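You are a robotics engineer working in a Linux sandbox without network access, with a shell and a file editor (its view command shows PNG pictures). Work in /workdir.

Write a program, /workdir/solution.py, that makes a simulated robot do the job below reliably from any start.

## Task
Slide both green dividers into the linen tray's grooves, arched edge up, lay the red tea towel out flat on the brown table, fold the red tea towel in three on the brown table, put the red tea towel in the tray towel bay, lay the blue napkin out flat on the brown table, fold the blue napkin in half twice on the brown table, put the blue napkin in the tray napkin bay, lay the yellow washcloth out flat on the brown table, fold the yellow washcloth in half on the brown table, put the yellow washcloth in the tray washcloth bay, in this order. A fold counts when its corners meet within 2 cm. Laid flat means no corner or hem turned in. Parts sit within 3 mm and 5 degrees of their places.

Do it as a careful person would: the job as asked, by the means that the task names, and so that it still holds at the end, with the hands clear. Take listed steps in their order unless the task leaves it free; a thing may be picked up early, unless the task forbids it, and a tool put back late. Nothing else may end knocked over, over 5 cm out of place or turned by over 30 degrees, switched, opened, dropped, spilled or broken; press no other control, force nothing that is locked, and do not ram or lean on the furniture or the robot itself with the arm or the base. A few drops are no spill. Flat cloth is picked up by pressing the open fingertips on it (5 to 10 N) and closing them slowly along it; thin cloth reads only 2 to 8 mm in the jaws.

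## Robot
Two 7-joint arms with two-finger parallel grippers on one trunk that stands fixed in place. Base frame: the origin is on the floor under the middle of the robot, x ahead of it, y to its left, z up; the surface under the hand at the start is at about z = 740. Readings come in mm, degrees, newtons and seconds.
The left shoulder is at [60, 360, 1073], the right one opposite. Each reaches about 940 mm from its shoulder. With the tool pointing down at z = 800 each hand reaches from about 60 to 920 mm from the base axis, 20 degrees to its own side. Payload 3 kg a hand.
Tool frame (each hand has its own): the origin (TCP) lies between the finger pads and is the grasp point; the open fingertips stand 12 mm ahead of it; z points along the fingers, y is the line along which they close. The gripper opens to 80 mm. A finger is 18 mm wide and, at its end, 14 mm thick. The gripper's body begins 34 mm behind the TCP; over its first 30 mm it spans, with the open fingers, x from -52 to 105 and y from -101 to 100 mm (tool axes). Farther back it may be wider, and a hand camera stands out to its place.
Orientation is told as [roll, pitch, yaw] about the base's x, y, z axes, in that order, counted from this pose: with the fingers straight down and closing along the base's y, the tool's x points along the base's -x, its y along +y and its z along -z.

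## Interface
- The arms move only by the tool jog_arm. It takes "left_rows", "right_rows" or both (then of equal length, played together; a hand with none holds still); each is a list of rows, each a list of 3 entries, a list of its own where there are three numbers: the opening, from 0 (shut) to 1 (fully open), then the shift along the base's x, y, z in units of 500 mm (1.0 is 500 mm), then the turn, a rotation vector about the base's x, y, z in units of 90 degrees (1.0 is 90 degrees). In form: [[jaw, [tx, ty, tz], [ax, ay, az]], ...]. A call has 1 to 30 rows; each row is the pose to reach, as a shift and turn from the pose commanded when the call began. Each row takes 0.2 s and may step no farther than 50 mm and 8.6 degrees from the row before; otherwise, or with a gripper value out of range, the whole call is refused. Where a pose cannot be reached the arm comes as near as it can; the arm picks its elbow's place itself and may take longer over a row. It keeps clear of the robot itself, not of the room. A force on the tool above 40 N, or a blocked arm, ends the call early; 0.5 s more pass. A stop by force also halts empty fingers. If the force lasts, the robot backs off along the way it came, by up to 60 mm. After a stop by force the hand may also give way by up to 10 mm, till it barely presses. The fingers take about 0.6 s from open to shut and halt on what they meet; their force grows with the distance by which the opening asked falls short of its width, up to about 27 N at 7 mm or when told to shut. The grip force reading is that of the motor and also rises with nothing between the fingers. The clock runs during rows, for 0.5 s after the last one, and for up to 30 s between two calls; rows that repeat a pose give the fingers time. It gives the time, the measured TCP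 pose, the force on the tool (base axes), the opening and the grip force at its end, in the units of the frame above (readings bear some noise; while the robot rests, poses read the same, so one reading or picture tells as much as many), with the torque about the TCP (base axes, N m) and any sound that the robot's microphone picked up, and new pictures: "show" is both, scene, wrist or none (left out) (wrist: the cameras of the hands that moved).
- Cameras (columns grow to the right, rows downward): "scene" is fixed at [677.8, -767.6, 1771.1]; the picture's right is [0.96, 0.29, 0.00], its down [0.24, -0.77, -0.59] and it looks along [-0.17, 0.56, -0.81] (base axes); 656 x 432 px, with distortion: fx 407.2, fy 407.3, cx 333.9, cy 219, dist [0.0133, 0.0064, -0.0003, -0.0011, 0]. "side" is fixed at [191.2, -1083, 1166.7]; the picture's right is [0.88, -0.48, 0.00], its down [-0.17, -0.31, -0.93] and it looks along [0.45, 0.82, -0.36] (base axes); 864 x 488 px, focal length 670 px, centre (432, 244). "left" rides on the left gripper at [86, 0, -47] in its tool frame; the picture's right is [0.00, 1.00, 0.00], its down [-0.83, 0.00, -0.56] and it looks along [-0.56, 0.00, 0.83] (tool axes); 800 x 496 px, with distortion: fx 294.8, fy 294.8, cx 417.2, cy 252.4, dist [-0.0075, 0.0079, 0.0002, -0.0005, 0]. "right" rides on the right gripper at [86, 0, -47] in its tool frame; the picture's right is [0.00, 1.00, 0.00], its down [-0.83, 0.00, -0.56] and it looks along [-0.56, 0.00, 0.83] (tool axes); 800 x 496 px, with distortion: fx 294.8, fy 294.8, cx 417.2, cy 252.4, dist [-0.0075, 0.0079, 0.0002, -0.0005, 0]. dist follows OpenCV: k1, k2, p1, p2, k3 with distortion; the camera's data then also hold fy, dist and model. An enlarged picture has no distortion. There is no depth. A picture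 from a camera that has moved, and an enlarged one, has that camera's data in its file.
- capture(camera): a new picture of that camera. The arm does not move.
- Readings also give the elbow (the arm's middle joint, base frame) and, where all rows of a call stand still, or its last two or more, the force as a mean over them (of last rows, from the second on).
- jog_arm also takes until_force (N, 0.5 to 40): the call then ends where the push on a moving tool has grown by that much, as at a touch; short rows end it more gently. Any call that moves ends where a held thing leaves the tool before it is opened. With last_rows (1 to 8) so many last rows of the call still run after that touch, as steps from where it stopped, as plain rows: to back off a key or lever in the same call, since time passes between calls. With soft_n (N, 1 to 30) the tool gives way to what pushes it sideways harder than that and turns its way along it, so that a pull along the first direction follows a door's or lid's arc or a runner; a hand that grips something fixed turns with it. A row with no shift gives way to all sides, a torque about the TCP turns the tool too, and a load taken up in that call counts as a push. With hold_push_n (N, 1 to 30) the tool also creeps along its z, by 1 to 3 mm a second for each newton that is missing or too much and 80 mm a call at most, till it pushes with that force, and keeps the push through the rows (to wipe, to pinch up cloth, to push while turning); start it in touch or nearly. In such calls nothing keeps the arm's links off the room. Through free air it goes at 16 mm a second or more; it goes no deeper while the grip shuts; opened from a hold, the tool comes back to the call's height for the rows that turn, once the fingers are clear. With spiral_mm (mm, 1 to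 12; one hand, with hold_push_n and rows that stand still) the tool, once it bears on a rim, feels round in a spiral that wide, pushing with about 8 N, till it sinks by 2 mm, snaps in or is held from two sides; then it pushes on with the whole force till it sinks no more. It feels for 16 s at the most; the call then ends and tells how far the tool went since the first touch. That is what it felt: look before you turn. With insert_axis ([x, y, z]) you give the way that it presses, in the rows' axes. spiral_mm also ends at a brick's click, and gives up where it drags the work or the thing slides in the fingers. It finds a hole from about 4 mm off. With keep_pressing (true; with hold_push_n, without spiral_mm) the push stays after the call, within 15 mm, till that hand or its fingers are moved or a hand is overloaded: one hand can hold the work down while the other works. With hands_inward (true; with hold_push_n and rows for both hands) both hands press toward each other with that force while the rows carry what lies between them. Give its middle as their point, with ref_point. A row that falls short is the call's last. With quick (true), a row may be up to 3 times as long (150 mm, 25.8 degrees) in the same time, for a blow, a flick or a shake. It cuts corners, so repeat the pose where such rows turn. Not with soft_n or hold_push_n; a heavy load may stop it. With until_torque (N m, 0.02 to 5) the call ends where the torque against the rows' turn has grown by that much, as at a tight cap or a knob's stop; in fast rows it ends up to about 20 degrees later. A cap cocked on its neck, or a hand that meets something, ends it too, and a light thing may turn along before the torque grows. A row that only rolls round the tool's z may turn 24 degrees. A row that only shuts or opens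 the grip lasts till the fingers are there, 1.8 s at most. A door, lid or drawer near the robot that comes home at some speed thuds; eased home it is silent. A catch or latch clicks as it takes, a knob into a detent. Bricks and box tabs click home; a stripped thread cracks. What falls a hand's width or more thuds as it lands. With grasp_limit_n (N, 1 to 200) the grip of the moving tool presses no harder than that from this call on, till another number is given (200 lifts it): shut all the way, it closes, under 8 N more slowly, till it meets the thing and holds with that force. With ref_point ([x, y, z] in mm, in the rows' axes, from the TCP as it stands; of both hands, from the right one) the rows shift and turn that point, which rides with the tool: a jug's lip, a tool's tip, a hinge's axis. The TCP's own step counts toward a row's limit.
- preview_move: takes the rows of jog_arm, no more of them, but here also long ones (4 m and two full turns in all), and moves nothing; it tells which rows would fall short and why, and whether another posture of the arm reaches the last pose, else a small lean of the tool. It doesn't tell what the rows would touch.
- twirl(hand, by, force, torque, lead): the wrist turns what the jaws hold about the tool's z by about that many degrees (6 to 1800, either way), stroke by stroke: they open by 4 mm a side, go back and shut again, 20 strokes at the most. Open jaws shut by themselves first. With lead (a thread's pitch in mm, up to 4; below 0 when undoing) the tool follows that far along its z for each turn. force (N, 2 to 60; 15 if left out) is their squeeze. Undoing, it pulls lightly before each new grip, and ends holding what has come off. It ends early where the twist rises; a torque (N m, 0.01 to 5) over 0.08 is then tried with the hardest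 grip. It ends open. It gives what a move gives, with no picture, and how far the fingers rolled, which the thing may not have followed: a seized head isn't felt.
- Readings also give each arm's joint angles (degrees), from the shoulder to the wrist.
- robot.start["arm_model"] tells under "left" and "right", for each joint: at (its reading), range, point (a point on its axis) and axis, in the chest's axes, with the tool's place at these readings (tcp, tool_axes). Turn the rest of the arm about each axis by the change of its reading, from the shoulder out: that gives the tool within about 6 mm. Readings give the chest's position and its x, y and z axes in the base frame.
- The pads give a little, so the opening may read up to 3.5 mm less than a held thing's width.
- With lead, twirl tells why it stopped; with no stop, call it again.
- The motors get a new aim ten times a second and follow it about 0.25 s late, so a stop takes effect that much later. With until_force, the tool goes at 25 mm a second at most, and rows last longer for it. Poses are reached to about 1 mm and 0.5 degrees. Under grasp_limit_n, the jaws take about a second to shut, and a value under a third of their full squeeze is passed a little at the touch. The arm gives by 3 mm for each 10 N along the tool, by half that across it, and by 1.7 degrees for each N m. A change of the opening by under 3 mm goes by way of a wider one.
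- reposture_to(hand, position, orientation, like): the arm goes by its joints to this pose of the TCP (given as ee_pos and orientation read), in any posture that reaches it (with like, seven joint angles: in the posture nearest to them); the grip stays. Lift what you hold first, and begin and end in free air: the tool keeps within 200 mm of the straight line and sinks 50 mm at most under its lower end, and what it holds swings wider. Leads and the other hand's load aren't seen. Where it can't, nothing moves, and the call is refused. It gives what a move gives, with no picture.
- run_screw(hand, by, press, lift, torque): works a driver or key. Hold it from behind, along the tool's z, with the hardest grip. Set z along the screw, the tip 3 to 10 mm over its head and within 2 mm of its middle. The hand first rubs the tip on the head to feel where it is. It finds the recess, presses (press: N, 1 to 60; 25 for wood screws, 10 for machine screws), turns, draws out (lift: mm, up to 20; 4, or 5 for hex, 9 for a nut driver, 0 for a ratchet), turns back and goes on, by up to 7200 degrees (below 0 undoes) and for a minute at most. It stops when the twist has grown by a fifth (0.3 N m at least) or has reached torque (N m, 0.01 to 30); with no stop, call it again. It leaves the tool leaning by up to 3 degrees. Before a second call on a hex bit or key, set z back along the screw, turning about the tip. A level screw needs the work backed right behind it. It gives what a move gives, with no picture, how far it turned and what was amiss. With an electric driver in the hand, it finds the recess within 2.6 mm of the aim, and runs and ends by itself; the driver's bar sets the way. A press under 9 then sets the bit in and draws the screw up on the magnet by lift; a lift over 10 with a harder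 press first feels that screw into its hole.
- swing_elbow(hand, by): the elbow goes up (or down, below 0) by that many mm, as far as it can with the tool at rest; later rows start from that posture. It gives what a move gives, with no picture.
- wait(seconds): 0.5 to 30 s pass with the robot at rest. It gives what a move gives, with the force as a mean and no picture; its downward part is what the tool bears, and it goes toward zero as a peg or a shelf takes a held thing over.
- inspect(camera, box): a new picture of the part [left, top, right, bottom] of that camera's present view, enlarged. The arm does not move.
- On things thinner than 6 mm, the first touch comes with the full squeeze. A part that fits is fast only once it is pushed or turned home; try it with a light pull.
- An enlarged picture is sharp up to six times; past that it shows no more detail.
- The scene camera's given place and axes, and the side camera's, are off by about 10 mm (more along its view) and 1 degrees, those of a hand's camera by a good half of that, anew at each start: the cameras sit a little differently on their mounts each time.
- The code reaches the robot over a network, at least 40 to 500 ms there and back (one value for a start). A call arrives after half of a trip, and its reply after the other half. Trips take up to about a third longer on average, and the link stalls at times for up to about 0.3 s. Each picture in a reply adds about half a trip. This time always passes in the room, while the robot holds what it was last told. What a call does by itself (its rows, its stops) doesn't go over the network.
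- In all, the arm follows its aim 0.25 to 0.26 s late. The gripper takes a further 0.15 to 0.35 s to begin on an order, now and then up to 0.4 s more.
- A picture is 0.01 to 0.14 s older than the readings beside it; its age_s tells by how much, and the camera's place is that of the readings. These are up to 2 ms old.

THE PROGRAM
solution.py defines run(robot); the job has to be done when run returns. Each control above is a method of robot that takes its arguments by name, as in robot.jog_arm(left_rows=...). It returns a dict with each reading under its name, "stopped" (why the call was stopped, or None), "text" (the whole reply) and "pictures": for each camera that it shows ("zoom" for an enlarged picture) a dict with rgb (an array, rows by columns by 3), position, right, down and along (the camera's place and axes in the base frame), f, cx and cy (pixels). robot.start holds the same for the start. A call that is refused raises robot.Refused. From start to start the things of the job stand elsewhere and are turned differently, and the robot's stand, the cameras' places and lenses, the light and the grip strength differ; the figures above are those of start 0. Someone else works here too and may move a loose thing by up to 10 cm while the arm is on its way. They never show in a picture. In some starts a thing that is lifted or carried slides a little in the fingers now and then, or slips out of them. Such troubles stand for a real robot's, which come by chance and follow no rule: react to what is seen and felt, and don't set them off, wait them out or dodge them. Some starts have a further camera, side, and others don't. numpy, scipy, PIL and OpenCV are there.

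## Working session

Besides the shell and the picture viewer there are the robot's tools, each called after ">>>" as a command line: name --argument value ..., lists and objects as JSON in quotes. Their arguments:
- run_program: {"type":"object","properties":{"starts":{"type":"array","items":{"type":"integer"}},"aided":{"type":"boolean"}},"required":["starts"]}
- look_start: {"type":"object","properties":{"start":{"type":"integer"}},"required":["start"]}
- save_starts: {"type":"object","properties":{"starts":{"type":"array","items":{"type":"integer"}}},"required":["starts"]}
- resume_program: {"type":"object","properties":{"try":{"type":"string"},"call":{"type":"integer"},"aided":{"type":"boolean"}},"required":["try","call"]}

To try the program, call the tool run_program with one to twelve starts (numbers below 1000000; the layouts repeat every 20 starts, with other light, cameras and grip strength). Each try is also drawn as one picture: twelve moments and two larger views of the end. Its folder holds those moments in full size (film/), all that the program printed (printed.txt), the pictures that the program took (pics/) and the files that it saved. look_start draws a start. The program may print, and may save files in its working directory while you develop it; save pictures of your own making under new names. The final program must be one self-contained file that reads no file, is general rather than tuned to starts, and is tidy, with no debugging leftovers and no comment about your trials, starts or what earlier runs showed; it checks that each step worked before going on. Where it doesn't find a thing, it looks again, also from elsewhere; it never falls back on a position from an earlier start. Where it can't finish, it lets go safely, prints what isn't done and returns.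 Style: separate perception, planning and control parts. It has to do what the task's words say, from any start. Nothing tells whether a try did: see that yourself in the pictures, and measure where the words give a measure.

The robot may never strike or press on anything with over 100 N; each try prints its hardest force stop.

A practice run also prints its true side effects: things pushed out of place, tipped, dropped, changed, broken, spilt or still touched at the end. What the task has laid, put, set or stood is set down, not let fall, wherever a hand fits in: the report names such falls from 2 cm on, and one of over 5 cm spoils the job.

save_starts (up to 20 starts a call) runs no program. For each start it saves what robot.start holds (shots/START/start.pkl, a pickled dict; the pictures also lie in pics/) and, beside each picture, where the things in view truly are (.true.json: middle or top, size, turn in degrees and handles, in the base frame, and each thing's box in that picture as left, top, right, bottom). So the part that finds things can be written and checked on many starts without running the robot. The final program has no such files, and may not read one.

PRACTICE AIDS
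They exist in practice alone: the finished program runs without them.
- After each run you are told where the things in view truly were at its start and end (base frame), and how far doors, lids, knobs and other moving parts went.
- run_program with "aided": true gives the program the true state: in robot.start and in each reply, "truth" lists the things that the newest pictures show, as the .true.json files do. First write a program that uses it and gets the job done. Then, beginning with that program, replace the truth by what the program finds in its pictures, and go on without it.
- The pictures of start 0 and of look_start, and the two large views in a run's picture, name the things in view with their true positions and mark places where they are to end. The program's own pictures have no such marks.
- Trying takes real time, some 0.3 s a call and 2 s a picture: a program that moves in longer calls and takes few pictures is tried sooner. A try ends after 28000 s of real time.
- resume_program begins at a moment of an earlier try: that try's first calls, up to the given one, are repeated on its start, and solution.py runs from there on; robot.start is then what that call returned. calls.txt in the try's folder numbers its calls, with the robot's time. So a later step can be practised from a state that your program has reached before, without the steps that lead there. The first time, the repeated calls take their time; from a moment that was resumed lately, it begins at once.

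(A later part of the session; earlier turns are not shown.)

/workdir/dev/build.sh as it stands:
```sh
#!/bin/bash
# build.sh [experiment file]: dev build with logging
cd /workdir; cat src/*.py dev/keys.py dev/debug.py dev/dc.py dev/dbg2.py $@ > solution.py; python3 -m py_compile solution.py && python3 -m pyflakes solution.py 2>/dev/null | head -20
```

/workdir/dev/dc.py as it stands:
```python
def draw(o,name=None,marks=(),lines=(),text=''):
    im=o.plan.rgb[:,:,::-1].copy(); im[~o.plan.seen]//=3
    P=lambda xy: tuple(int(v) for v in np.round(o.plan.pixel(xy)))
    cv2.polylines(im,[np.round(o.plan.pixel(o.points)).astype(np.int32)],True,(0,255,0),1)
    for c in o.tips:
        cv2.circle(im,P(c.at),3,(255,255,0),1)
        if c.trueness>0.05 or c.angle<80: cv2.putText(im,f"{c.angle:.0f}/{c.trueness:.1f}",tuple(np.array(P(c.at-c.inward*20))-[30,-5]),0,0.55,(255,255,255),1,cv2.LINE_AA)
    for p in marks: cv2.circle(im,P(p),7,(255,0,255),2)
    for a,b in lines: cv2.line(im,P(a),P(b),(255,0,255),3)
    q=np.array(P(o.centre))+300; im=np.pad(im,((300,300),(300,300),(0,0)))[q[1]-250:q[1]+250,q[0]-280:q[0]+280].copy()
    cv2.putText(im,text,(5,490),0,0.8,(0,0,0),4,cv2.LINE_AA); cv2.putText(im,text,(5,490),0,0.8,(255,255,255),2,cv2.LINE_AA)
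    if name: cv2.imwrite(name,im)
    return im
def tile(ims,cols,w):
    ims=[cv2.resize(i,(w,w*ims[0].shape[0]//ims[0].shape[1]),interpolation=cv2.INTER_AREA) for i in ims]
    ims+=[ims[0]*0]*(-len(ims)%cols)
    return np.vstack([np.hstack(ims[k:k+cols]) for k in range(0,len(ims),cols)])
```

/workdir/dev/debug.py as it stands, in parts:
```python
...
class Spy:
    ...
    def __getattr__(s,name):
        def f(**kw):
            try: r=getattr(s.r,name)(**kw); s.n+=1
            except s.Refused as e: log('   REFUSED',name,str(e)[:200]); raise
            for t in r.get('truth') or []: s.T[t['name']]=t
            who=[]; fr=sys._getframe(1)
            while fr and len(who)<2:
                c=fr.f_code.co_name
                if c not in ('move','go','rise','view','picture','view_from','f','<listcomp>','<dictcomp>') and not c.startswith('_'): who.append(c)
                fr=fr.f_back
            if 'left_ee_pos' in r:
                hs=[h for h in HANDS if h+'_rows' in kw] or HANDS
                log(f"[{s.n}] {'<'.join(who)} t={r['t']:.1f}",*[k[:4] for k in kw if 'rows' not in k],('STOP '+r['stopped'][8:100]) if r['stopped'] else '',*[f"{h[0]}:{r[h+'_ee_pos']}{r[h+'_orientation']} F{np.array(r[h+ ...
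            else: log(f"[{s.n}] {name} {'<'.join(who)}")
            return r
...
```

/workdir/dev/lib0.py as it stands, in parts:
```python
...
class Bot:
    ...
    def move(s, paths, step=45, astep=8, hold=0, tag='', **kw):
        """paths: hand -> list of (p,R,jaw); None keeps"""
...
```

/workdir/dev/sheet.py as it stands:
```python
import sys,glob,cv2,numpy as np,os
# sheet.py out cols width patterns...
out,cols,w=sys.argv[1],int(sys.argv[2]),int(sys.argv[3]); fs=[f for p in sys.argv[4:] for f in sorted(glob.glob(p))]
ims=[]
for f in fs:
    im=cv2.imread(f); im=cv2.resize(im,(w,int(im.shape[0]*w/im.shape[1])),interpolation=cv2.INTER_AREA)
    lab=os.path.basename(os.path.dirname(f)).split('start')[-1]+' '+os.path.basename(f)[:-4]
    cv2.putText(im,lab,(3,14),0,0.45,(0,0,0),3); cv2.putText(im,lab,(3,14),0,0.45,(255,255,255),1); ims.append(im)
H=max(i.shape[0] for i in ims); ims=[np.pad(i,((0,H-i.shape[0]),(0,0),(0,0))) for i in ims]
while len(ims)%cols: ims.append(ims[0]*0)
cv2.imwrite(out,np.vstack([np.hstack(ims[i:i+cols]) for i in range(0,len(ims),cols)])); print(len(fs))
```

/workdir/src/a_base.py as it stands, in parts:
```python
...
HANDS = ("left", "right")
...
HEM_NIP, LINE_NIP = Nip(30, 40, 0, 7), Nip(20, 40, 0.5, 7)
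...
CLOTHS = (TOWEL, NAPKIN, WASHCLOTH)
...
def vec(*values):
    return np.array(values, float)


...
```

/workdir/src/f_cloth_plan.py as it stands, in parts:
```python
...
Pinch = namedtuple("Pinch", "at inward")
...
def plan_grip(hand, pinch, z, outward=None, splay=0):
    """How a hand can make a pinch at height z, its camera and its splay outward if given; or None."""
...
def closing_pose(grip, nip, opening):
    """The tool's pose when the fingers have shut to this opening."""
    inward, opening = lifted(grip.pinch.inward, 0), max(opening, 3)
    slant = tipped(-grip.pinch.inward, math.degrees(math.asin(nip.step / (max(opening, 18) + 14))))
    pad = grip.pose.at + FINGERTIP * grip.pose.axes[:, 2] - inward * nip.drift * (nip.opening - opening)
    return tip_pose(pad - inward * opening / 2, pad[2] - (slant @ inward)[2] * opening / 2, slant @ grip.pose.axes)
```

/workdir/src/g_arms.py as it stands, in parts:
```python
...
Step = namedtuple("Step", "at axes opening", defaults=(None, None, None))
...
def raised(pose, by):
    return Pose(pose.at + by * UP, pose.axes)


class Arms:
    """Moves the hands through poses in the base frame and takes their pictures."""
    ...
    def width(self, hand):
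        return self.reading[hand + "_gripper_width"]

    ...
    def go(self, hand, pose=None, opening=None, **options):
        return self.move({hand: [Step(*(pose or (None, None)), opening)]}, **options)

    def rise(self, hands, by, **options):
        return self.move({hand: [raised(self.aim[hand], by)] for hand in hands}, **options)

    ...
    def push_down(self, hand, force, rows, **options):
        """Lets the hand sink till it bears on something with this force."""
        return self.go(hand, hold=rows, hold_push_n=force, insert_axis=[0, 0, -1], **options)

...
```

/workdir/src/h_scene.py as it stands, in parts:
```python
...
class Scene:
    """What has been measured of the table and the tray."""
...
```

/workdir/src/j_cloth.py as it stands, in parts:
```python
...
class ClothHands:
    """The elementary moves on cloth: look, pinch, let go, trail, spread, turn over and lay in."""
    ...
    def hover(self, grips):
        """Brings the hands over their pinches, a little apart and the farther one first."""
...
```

View /workdir/v/a.png

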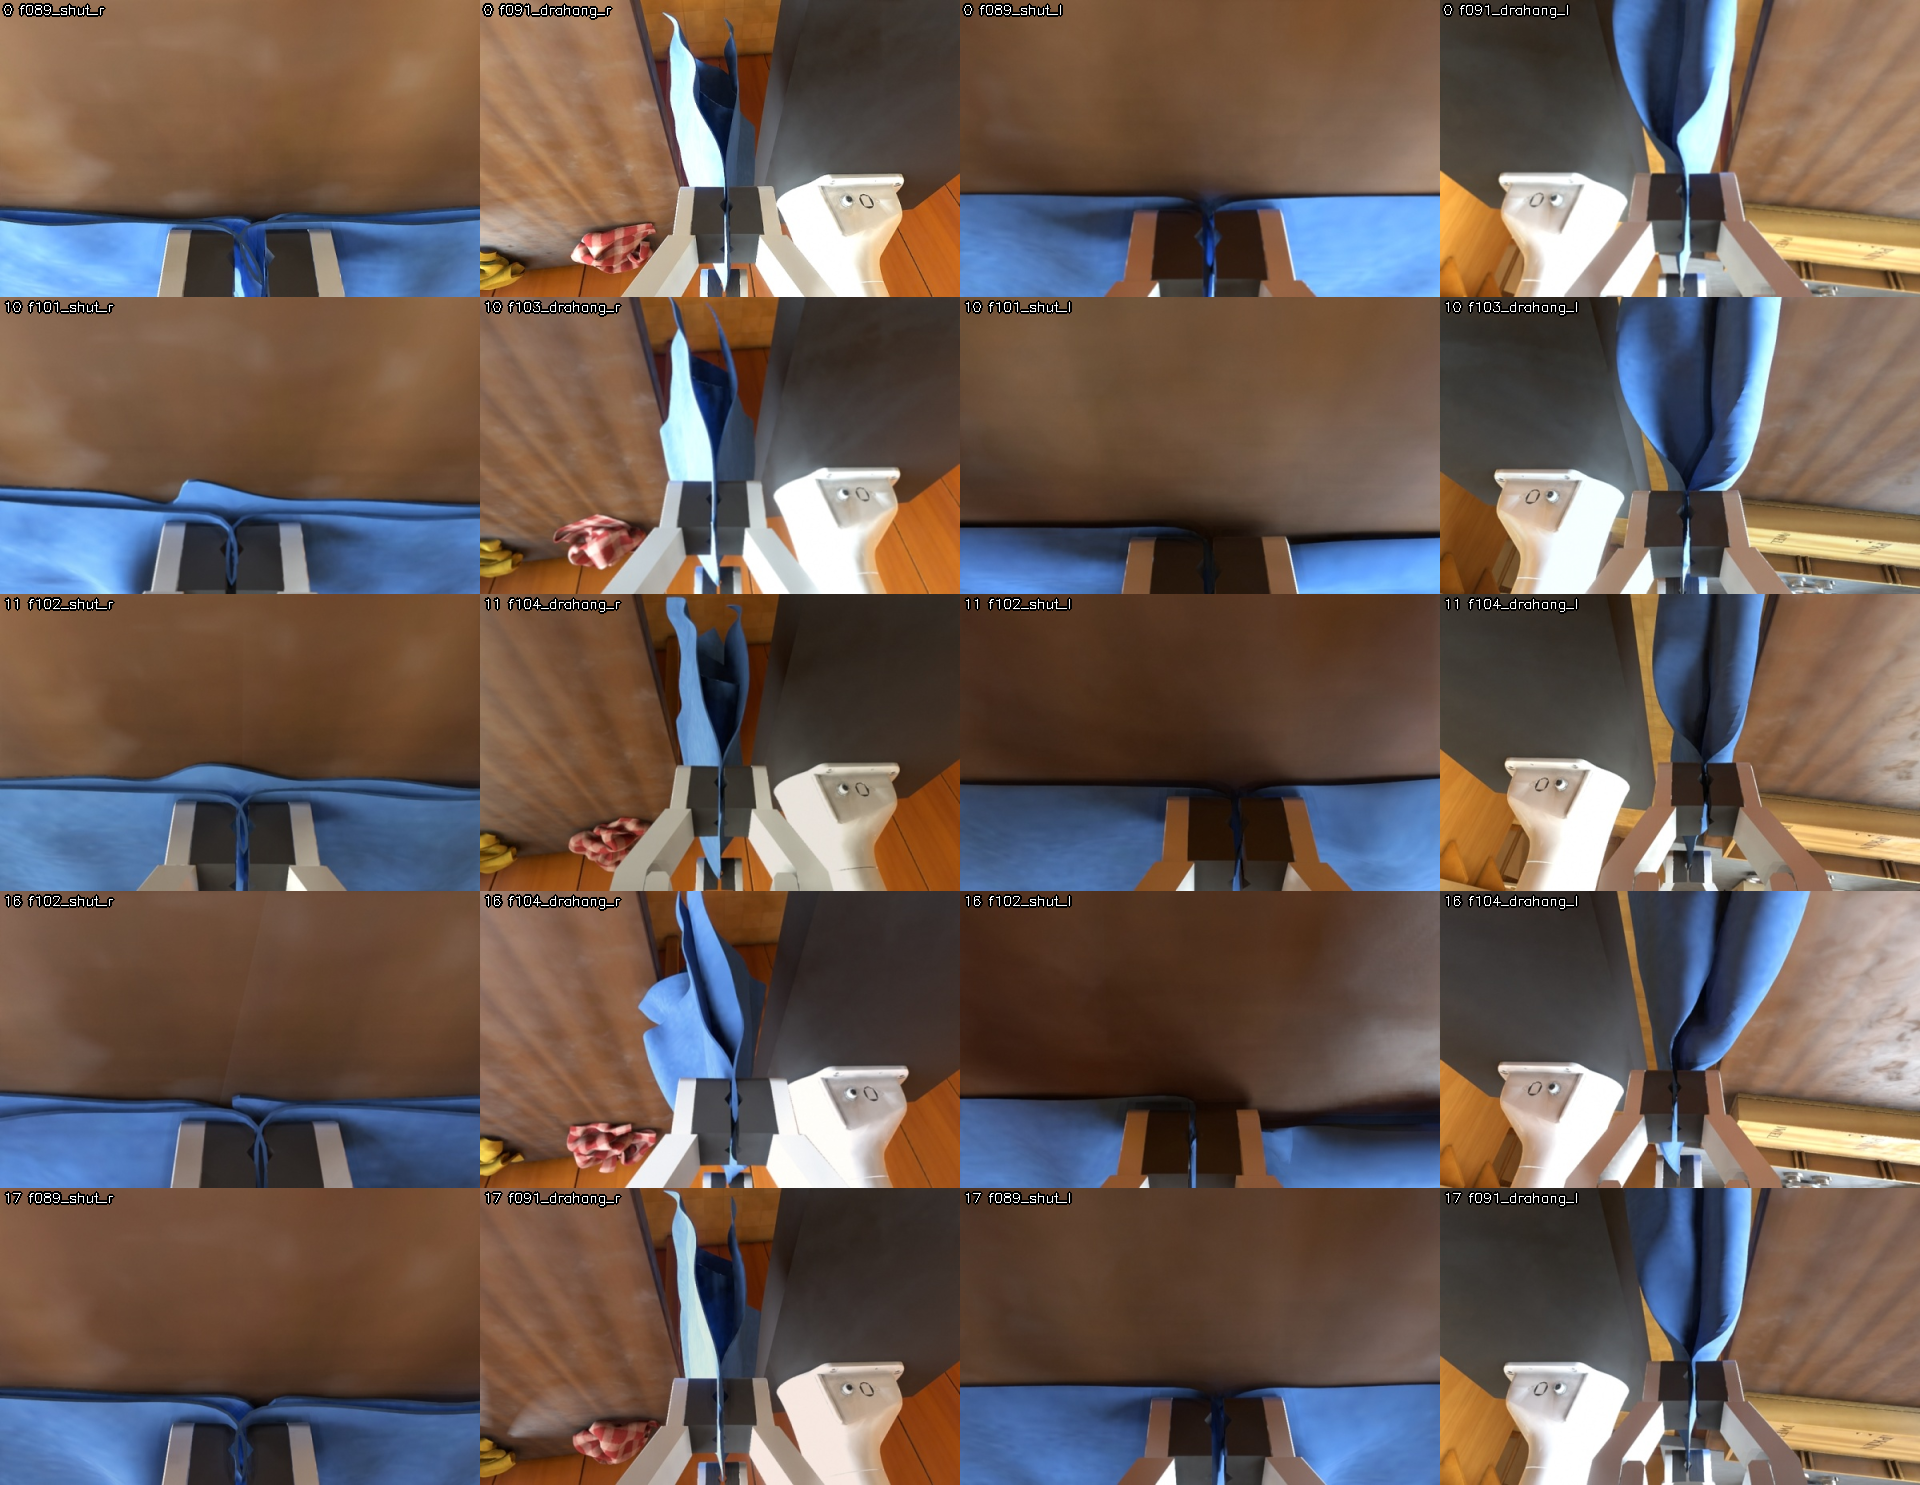

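View /workdir/v/b.png

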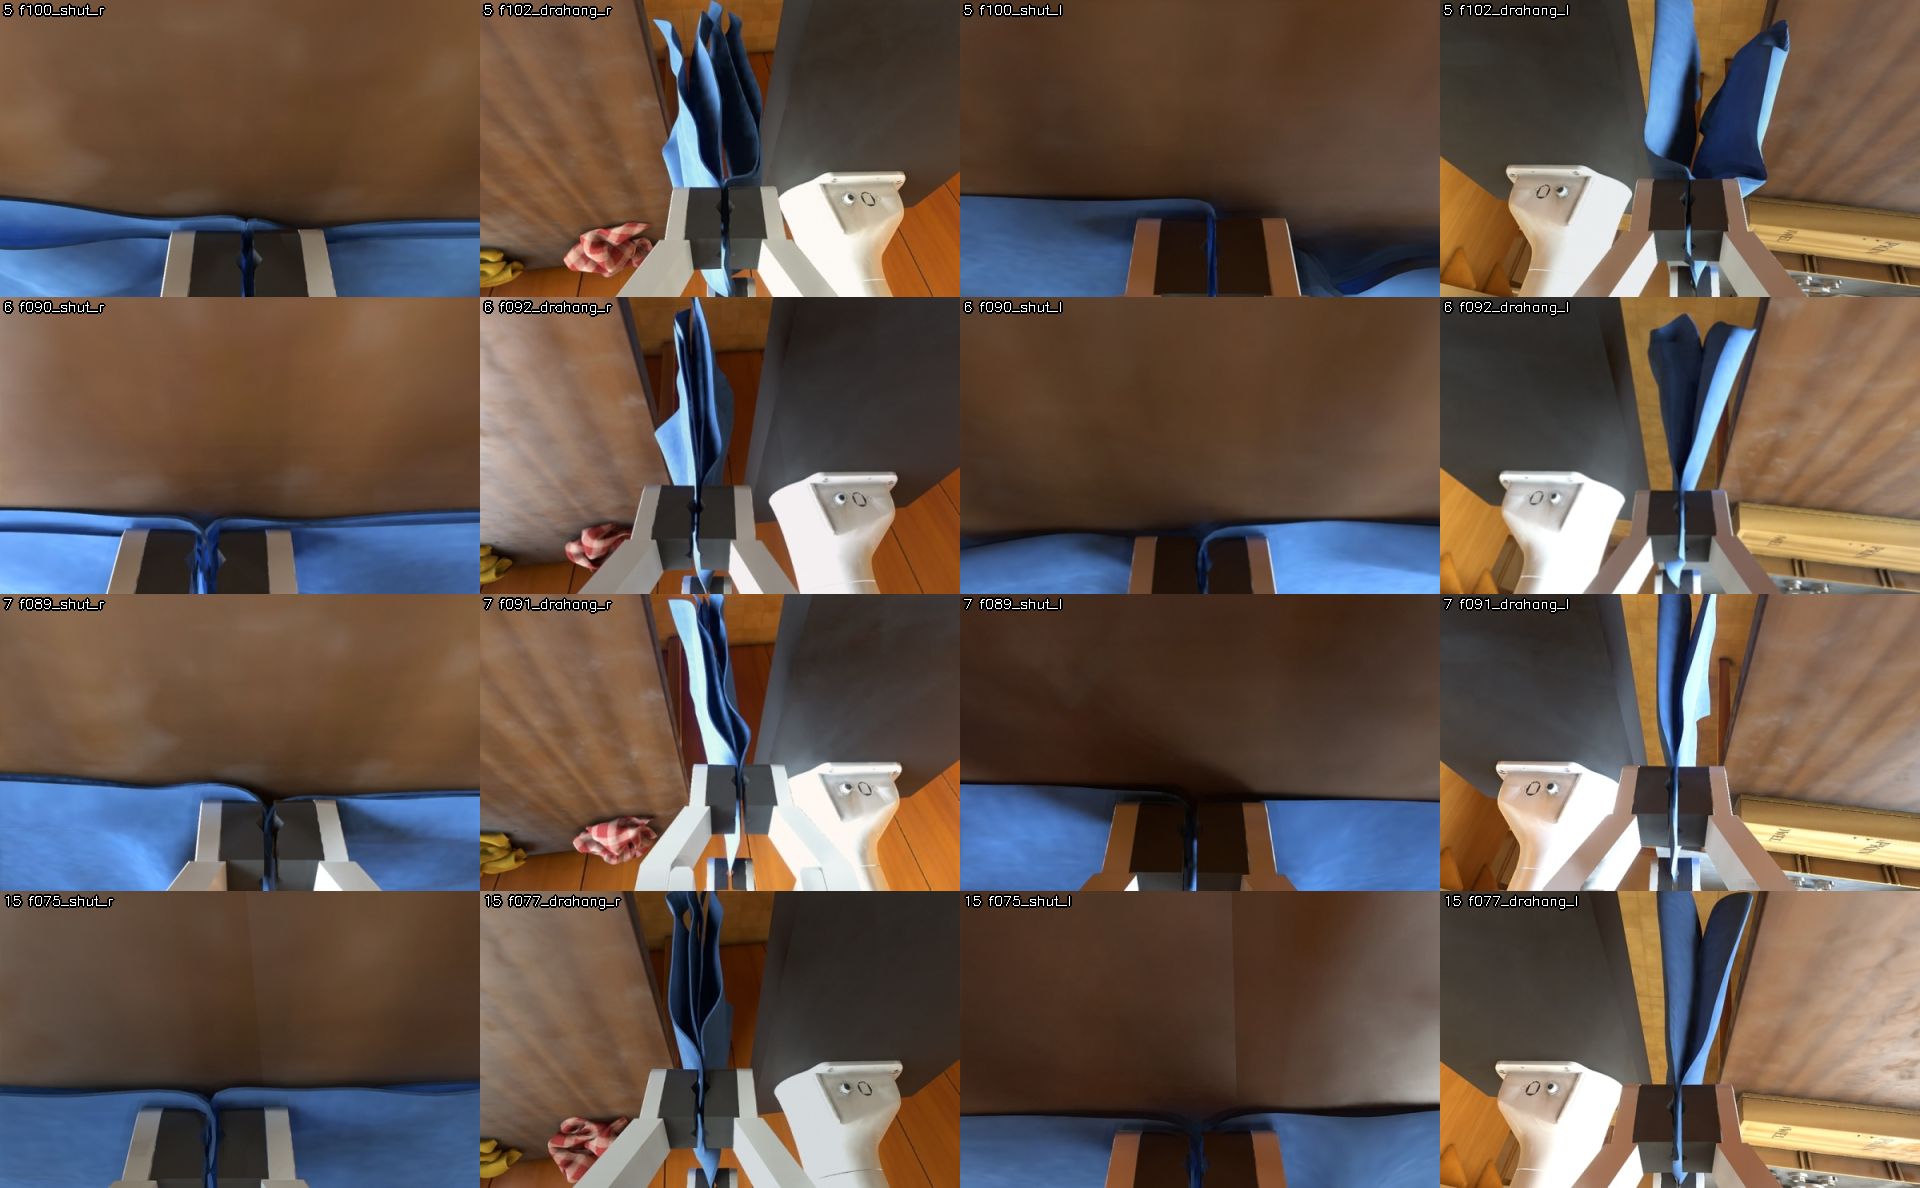

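```bash
cd /workdir; python3 dev/sheet.py v/a.png 8 240 $(for s in 7 15 5 6 0 10 11 17; do echo runs/026_start$s/t[0-9]*.jpg; done);  python3 dev/sheet.py v/b.png 6 320 $(for s in 7 15 6; do ls runs/026_start$s/f*_[APC]{hang,down}_r.jpg runs/026_start$s/f*open_r.jpg runs/026_start$s/c1*.jpg | sort -t/ -k3.2; done)
```

```text
32
35
```

View /workdir/v/a.png

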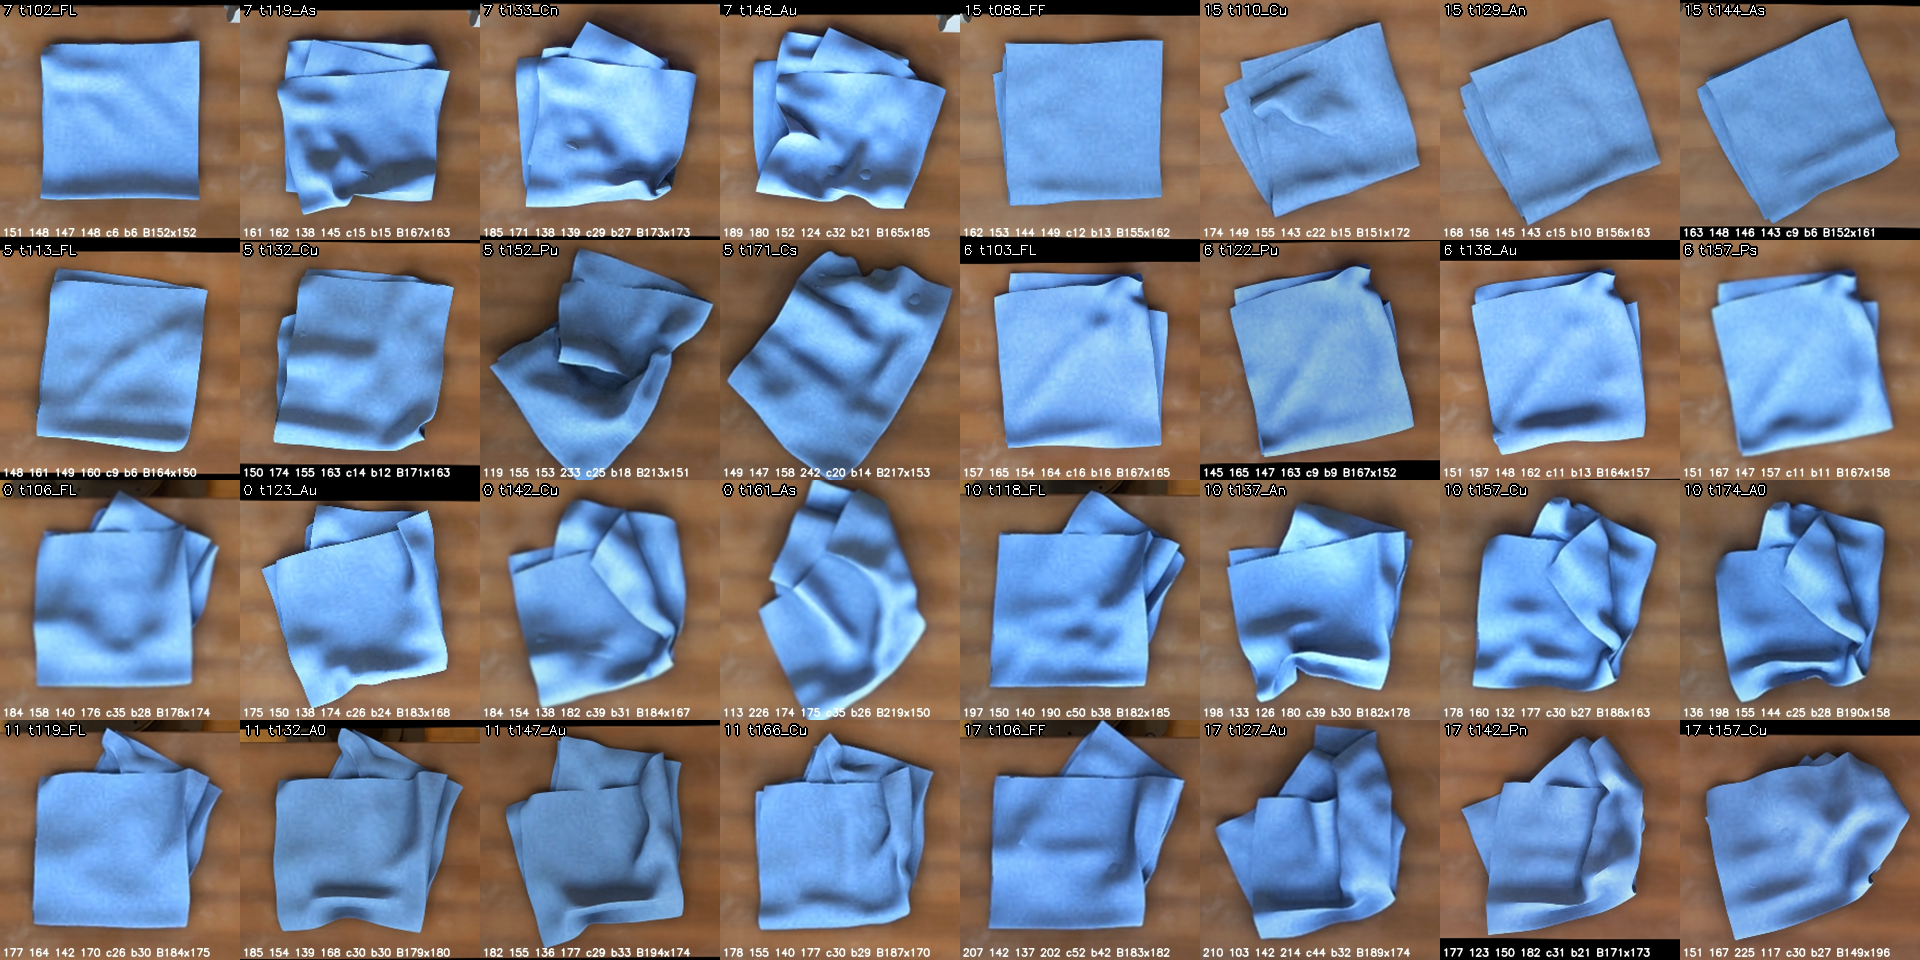

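View /workdir/v/b.png

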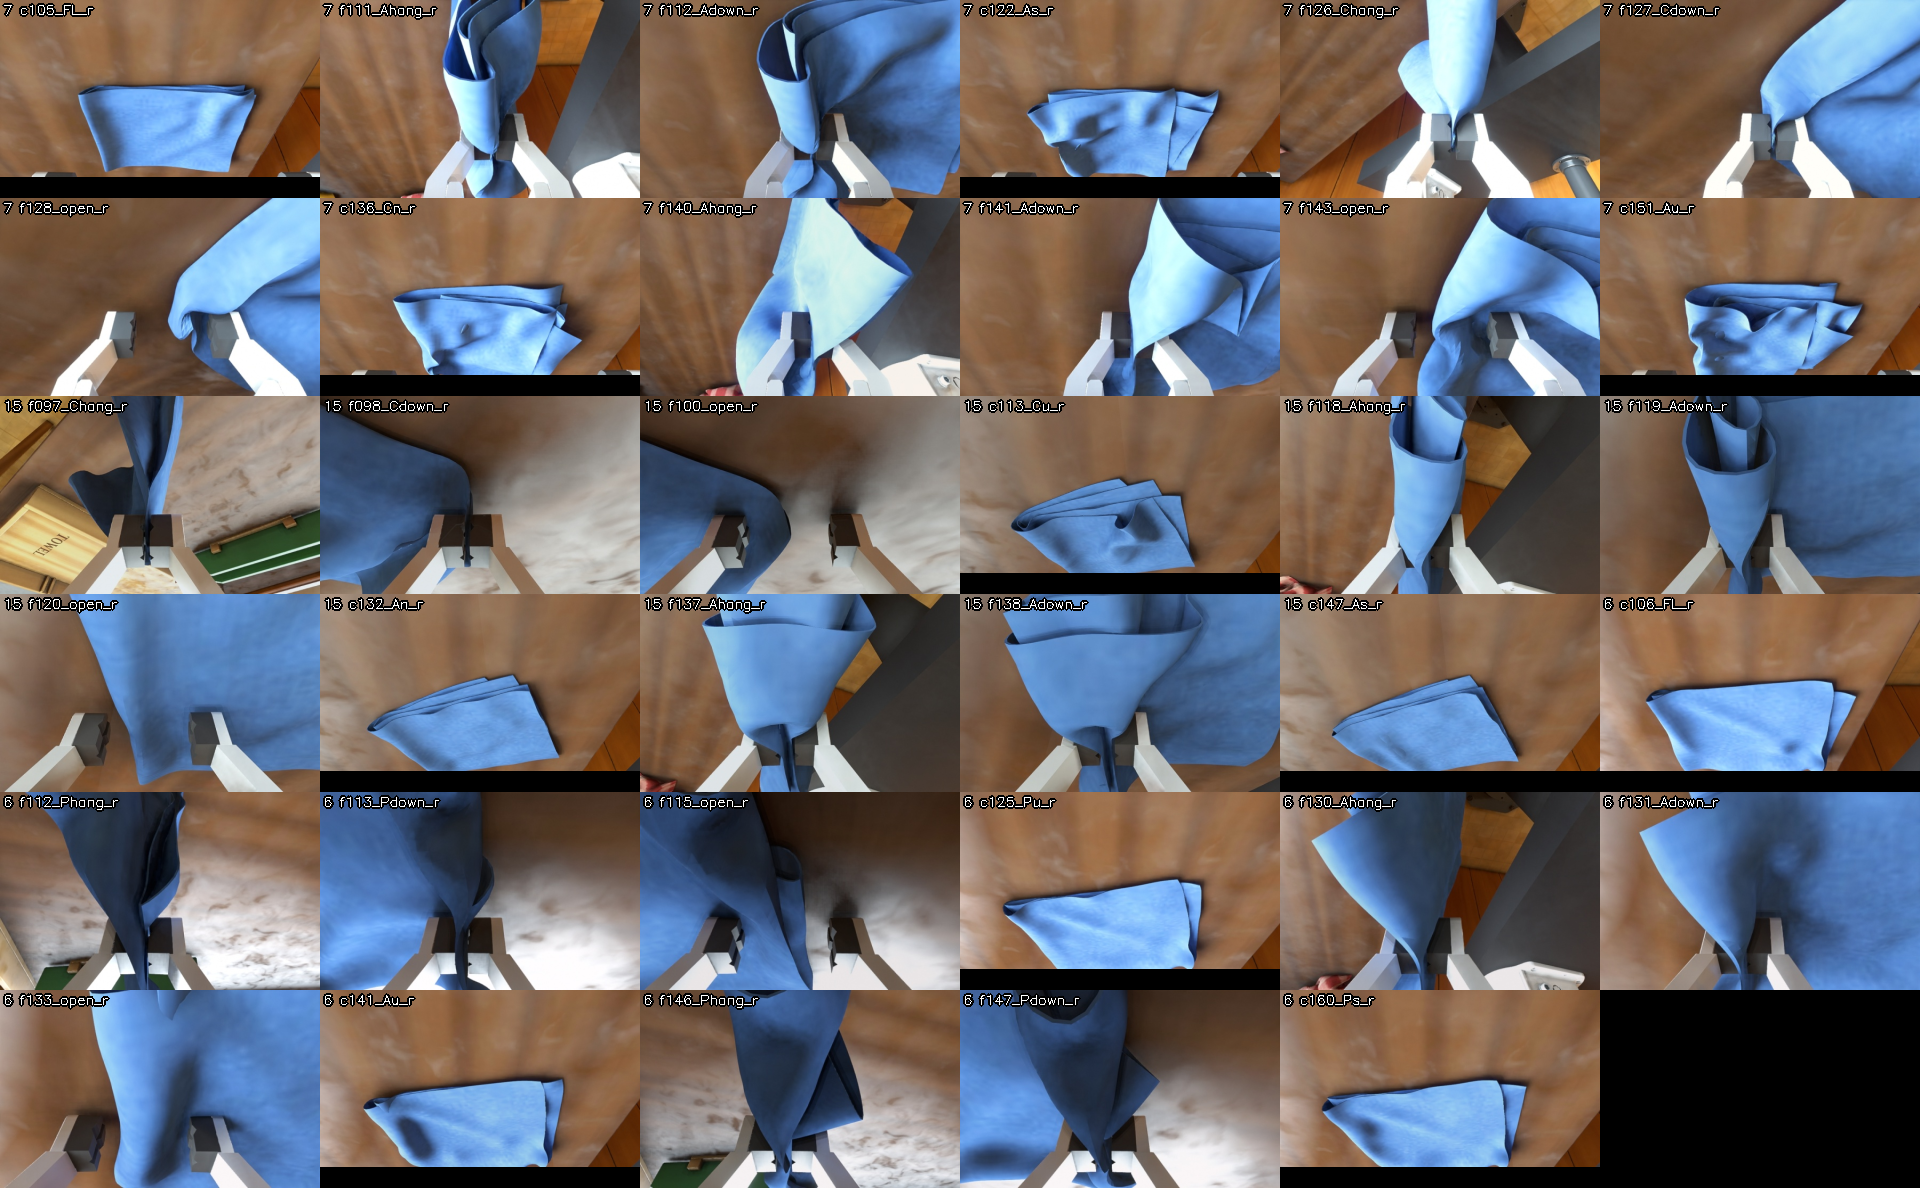

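```bash
cd /workdir; for s in 7 15 6 5 0 10 11 17 16; do echo $s $(grep -h "PINCH \(EXP\|trial\|_w\)\|NOTE top" runs/026_start$s/log.txt | sed 's/NOTE top \(\w*\).*/\1;/; s/PINCH \w* True//'); done; sed -n '/^\[106\]/,/^\[116\]/p' runs/026_start7/log.txt | cut -c1-200 | grep -v "fly\|clear"; sed -n '/^\[114\]/,/^\[121\]/p;/^\[134\]/,/^\[138\]/p' runs/026_start15/log.txt | cut -c1-200| grep -v "fly\|clear"; head -c 600 runs/026_start7/calls.txt; sed -n 108,112p runs/026_start7/calls.txt | cut -c1-300; grep -l grasp_limit dev/x*.py src/*.py; python3 - <<'E'
import cv2,numpy as np,glob
a=[cv2.imread(f) for f in ('runs/026_start7/t119_As.jpg','runs/026_start7/t148_Au.jpg','runs/026_start5/t171_Cs.jpg')]
b=[cv2.resize(cv2.imread(f),(690,428)) for f in ('runs/026_start7/f111_Ahang_r.jpg','runs/026_start7/c122_As_r.jpg')]
cv2.imwrite('v/a.png',np.vstack([np.hstack(a),np.hstack(b)]))
E
```

```text
7 FL; [3.2] As; [3.4] Cn; [2.9] Au;
15 FF; [3.4] Cu; [3.2] An; [7.8] As;
6 FL; [4.3] Pu; [3.2] Au; [10.0] Ps;
5 FL; [2.2] Cu; [3.1] Pu; [2.7] Cs;
0 FL; [3.2] Au; [3.0] Cu; [11.2] As;
10 FL; [3.9] An; [3.2] Cu; [4.3] A0;
11 FL; [3.0] A0; [2.6] Au; [8.7] Cu;
17 FF; [2.2] Au; [3.9] Pn; [2.3] Cu;
16 FL; [2.7] Cs; [2.8] Au; [7.6] Pu;
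[109] pinch<trial t=311.6  r:[463.5,1.0,764.8][2.1,0.2,89.8] F[ 0.5 -0.1 -0.8] w53.9 J[40,32,1,126,2,24,-50] E[240,-207,1299]
[110] press<pinch t=318.1 hold inse  r:[440.4,2.0,754.2][4.1,0.0,89.7] F[ 1.9 -0.9  9.2] w3.2 J[40,32,3,128,3,23,-50] E[238,-206,1298]
   PINCH trial True [3.2]
[111] carry<trial t=321.3  r:[319.0,19.2,865.5][0.4,0.1,90.2] F[ 0.4 -0.5  0.4] w3.0 J[49,7,6,145,-1,28,-34] E[136,-262,1376]
[112] carry<trial t=324.3  r:[476.7,20.9,766.3][0.4,0.0,90.2] F[-0.2  1.1 -0.3] w3.0 J[41,34,2,122,-2,25,-47] E[245,-199,1289]
[113] let_go<release t=325.4  r:[476.7,20.6,766.8][0.4,0.0,90.2] F[-0.7 -1.1 -0.4] w22.2 J[41,34,2,122,-2,25,-47] E[242,-200,1288]
[114] let_go<release t=327.0  r:[514.2,20.2,792.6][0.4,0.0,90.2] F[0.1 0.1 0.4] w22.2 J[38,33,2,117,-2,30,-49] E[250,-209,1291]
[115] let_go<release t=328.2  r:[513.0,18.6,891.7][0.2,-0.1,90.1] F[-0.5 -0.2 -0.2] w22.2 J[37,21,3,118,-1,40,-49] E[209,-239,1339]
[116] pinch<trial t=359.1  r:[516.5,19.0,764.6][1.7,-0.1,109.7] F[-0.1  0.   0.7] w54.1 J[38,37,2,114,-1,30,-70] E[262,-204,1274]
[117] press<pinch t=365.4 hold inse  r:[494.6,11.9,754.3][4.2,-0.2,109.7] F[2.8 1.7 8.7] w3.2 J[37,37,3,117,0,30,-70] E[262,-203,1279]
   PINCH trial True [3.2]
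[118] carry<trial t=369.2  r:[326.0,-26.0,863.2][0.3,-0.2,109.7] F[-0.2  1.1 -0.4] w2.9 J[42,4,9,151,0,25,-58] E[127,-283,1383]
[119] carry<trial t=372.7  r:[474.7,27.9,761.2][0.1,0.3,109.6] F[-0.1 -0.2  0.8] w2.9 J[40,35,3,121,-5,24,-63] E[248,-197,1287]
[120] unpinch<release t=375.8  r:[492.3,36.5,762.9][0.2,0.3,109.7] F[0.4 0.5 0.6] w40.2 J[39,37,3,117,-5,27,-64] E[256,-197,1277]
[121] unpinch<release t=377.4  r:[492.7,36.5,789.6][0.0,0.2,109.7] F[-0.3 -0.3 -0.2] w40.2 J[38,33,4,118,-5,29,-64] E[246,-206,1296]
[135] pinch<trial t=404.8  r:[486.3,35.9,766.1][2.1,0.2,115.1] F[ 0.4 -0.3  0.3] w54.0 J[41,36,2,117,-2,29,-71] E[250,-194,1280]
[136] press<pinch t=416.1 hold inse  r:[465.2,26.0,754.1][4.5,-0.2,114.8] F[ 1.1 -0.8  9.3] w7.8 J[40,36,4,120,-1,29,-71] E[252,-196,1282]
   PINCH trial True [7.8]
[137] carry<trial t=419.7  r:[331.4,-36.7,868.0][0.1,0.0,114.8] F[-0.2 -0.3  0. ] w7.1 J[42,2,7,152,-1,26,-64] E[123,-287,1386]
[138] carry<trial t=423.1  r:[476.8,31.7,768.2][0.2,0.1,114.8] F[ 0.4  0.3 -0.2] w7.1 J[40,34,3,120,-4,26,-69] E[248,-198,1286]
1 2.4 s jog_arm
2 4.3 s jog_arm
3 7.3 s jog_arm
4 9.2 s jog_arm
5 11.5 s jog_arm
6 21.0 s jog_arm
7 25.0 s reposture_to
8 27.3 s reposture_to
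9 28.3 s jog_arm
10 28.4 s inspect
11 31.5 s reposture_to
12 33.4 s jog_arm
13 38.1 s jog_arm
14 42.6 s jog_arm
15 43.8 s jog_arm
16 45.0 s jog_arm
17 46.2 s jog_arm
18 49.6 s reposture_to
19 51.1 s jog_arm
20 51.1 s inspect
21 53.9 s reposture_to
22 55.7 s jog_arm
23 66.3 s jog_arm
24 71.6 s jog_arm
25 76.2 s jog_arm
26 77.4 s jog_arm
27 78.6 s jog_arm
28 79.8 s jog_arm
29 84.1 s reposture_to
30 85.1 s jog_arm
31 85.2 s inspect
32 88.7 s reposture_to
33108 300.2 s inspect
109 303.7 s reposture_to
110 304.7 s jog_arm
111 304.8 s inspect
112 306.4 s reposture_to
```

View /workdir/v/a.png

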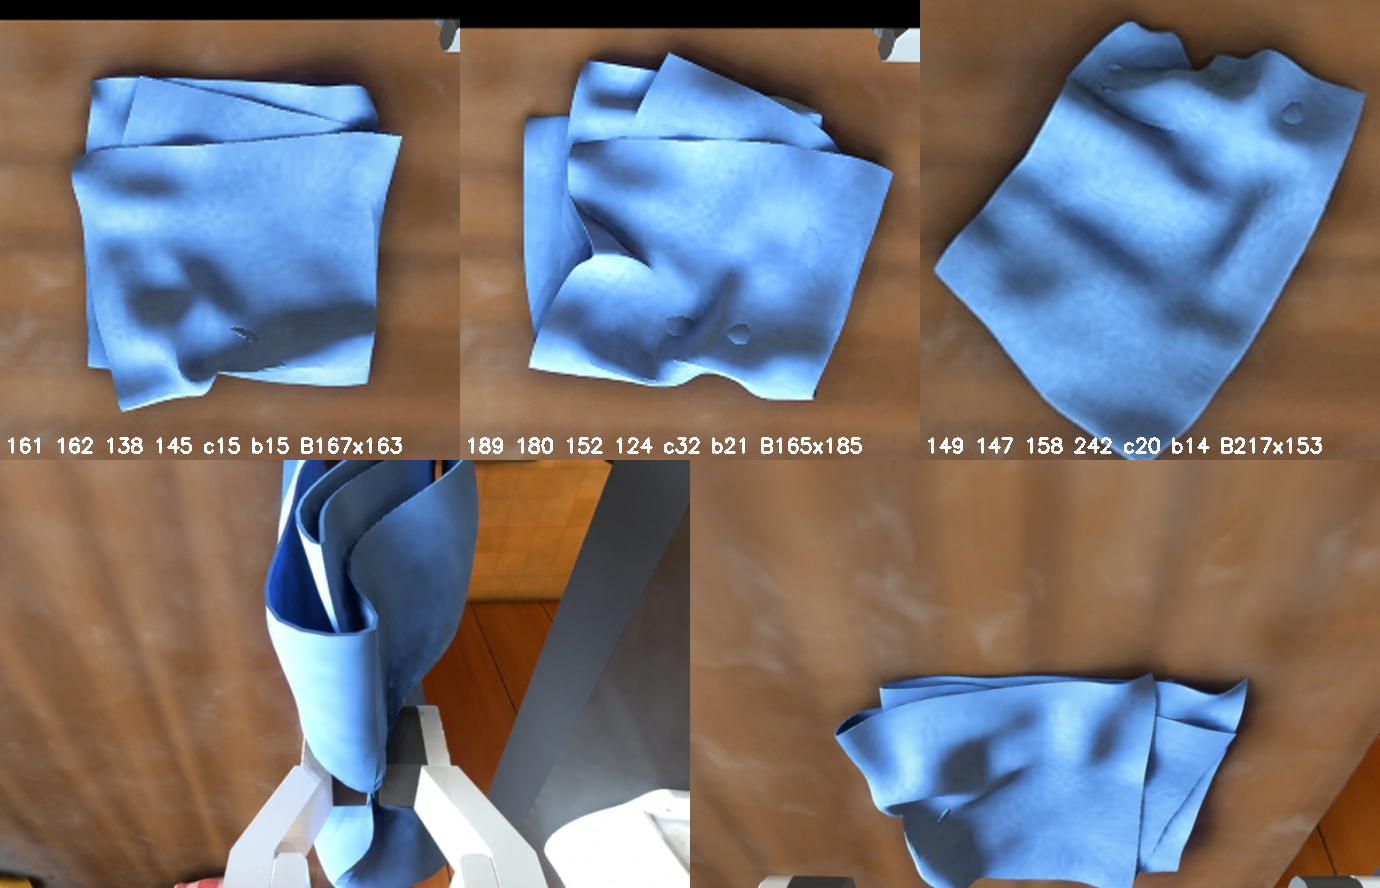

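```bash
cd /workdir; sed -i "s/ w{r\[h+'_gripper_width'\]} J/ w{r[h+'_gripper_width']} g{r[h+'_finger_force']} J/" dev/debug.py; cat > dev/x12.py <<'E'
def EXP(robot,key):
    arms=Arms(robot); sc=Scene(arms); sc.table_z=740.; H=ClothHands(arms,sc)
    def rd(tag): print(tag,*['%.1f/%.1f'%(arms.width(h),arms.reading[h+'_finger_force']) for h in HANDS],end=' | ')
    if key<2:
        for w in (0.5,1.2,2,4,0):
            arms.move({h:[Step(opening=10)]*3+[Step(opening=w)]*4 for h in HANDS}); rd('empty %.1f'%w)
    T,N,W=CLOTHS; c,at=(N,(675,374)) if key%2==0 else (T,(449,341))
    g=plan_grip('left',Pinch(vec(*at)+(15,0),vec(1,0)),740.); H.hover({'left':g})
    p=closing_pose(g,LINE_NIP,40); arms.go('left',raised(p,12),40)
    arms.push_down('left',7,6)
    opt=dict(grasp_limit_n=9) if key>=4 else {}
    arms.move({'left':[Step(opening=w) for w in (35,35,30,30,25,25,20,20,15,15,11,11,11,11)]},hold_push_n=7,insert_axis=[0,0,-1],**opt); rd('11')
    for w in (7.6,4.2,0.8):
        arms.move({'left':[Step(opening=w)]*5},hold_push_n=7,insert_axis=[0,0,-1]); rd(w)
    arms.rise(['left'],150,hold=2); rd('up')
    arms.go('left',opening=0,hold=4); rd('shut')
E
dev/build.sh dev/x12.py; python3 dev/sheet.py v/a.png 7 274 'runs/026_start1/o*r.jpg' 'runs/026_start3/o*r.jpg' 'runs/026_start8/o1*r.jpg'; grep -B2 "STOP" runs/026_start3/log.txt | tail -12 | cut -c1-420; python3 dev/sheet.py v/b.png 4 480 'runs/026_start8/[bc]*.jpg' 'runs/026_start8/f*.jpg'
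```

```text
22
--
[188] fly<<genexpr> t=493.4 hand posi orie like  l:[624.4,318.6,882.7][-0.2,-0.1,-159.1] F[-0.4 -0.5  0.2] w80.0 J[3,19,2,124,-1,38,-154] E[242,349,1345] r:[373.1,222.9,882.0][-0.3,0.1,20.6] F[ 0.6 -0.3 -0.1] w23.9 J[60,33,2,101,-2,47,42] E[177,-150,1294]
[189] preview_move can_move<can_spread
[190] pinch<spread t=496.9 STOP in row 1 (left hand): the arm was blocked (forearm on something outside); the commanded pose l:[623.6,317.6,882.4][-0.4,0.1,-159.3] F[-0.1  0.  -0.2] w80.0 J[-58,42,66,120,-51,52,-122] E[249,521,1285] r:[372.8,223.4,882.5][-0.2,0.1,20.7] F[-2.   0.7 -0.2] w23.9 J[60,33,2,101,-1,47,42] E[177,-150,1294]
--
[211] preview_move can_move<can_spread
[212] pinch<spread t=550.8  l:[436.2,352.1,765.0][-0.1,-16.0,-97.4] F[-0.2 -0.6 -0.4] w39.5 J[5,18,-2,151,55,20,-148] E[238,348,1348] r:[386.0,-30.7,762.6][-0.3,-0.1,82.7] F[-0.2  0.9  0.6] w39.9 J[43,25,1,142,-4,13,-35] E[209,-212,1324]
[213] press<pinch t=553.8 hold inse STOP in row 8 (left hand): the force on the tool passed its limit at 40 N (the readings are from  l:[441.4,351.8,754.7][0.3,-15.9,-97.5] F[-0.1  1.4  1.1] w28.5 J[4,21,-1,150,57,19,-150] E[251,351,1340] r:[391.2,-30.8,754.1][-0.4,-0.4,82.6] F[ 0.  -0.2  0.7] w29.7 J[43,27,2,141,-4,12,-35] E[216,-214,1317]
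--
   PINCH spread True [1.4, 2.5]
[215] carry<spread t=562.7  l:[401.5,384.6,1013.5][0.0,-0.2,-90.1] F[-0.1 -2.   0. ] w1.4 J[26,-38,-31,159,-22,57,-77] E[-43,460,1367] r:[398.6,-8.4,1010.5][0.3,0.0,90.1] F[ 0.5  2.1 -0.7] w2.5 J[38,-6,8,135,1,51,-45] E[93,-319,1394]
[216] spread<open_out t=564.1 unti STOP in row 3 (left hand): the force on the tool changed by as much as was asked; the commanded p l:[400.7,387.7,1014.0][0.0,-0.2,-90.1] F[-0.1 -2.8 -0.4] w1.4 J[26,-38,-31,159,-22,57,-78] E[-48,459,1364] r:[399.2,-11.2,1013.8][0.2,-0.1,90.1] F[ 0.1  2.5 -0.4] w2.5 J[38,-6,8,135,1,52,-45] E[88,-321,1396]
13
```

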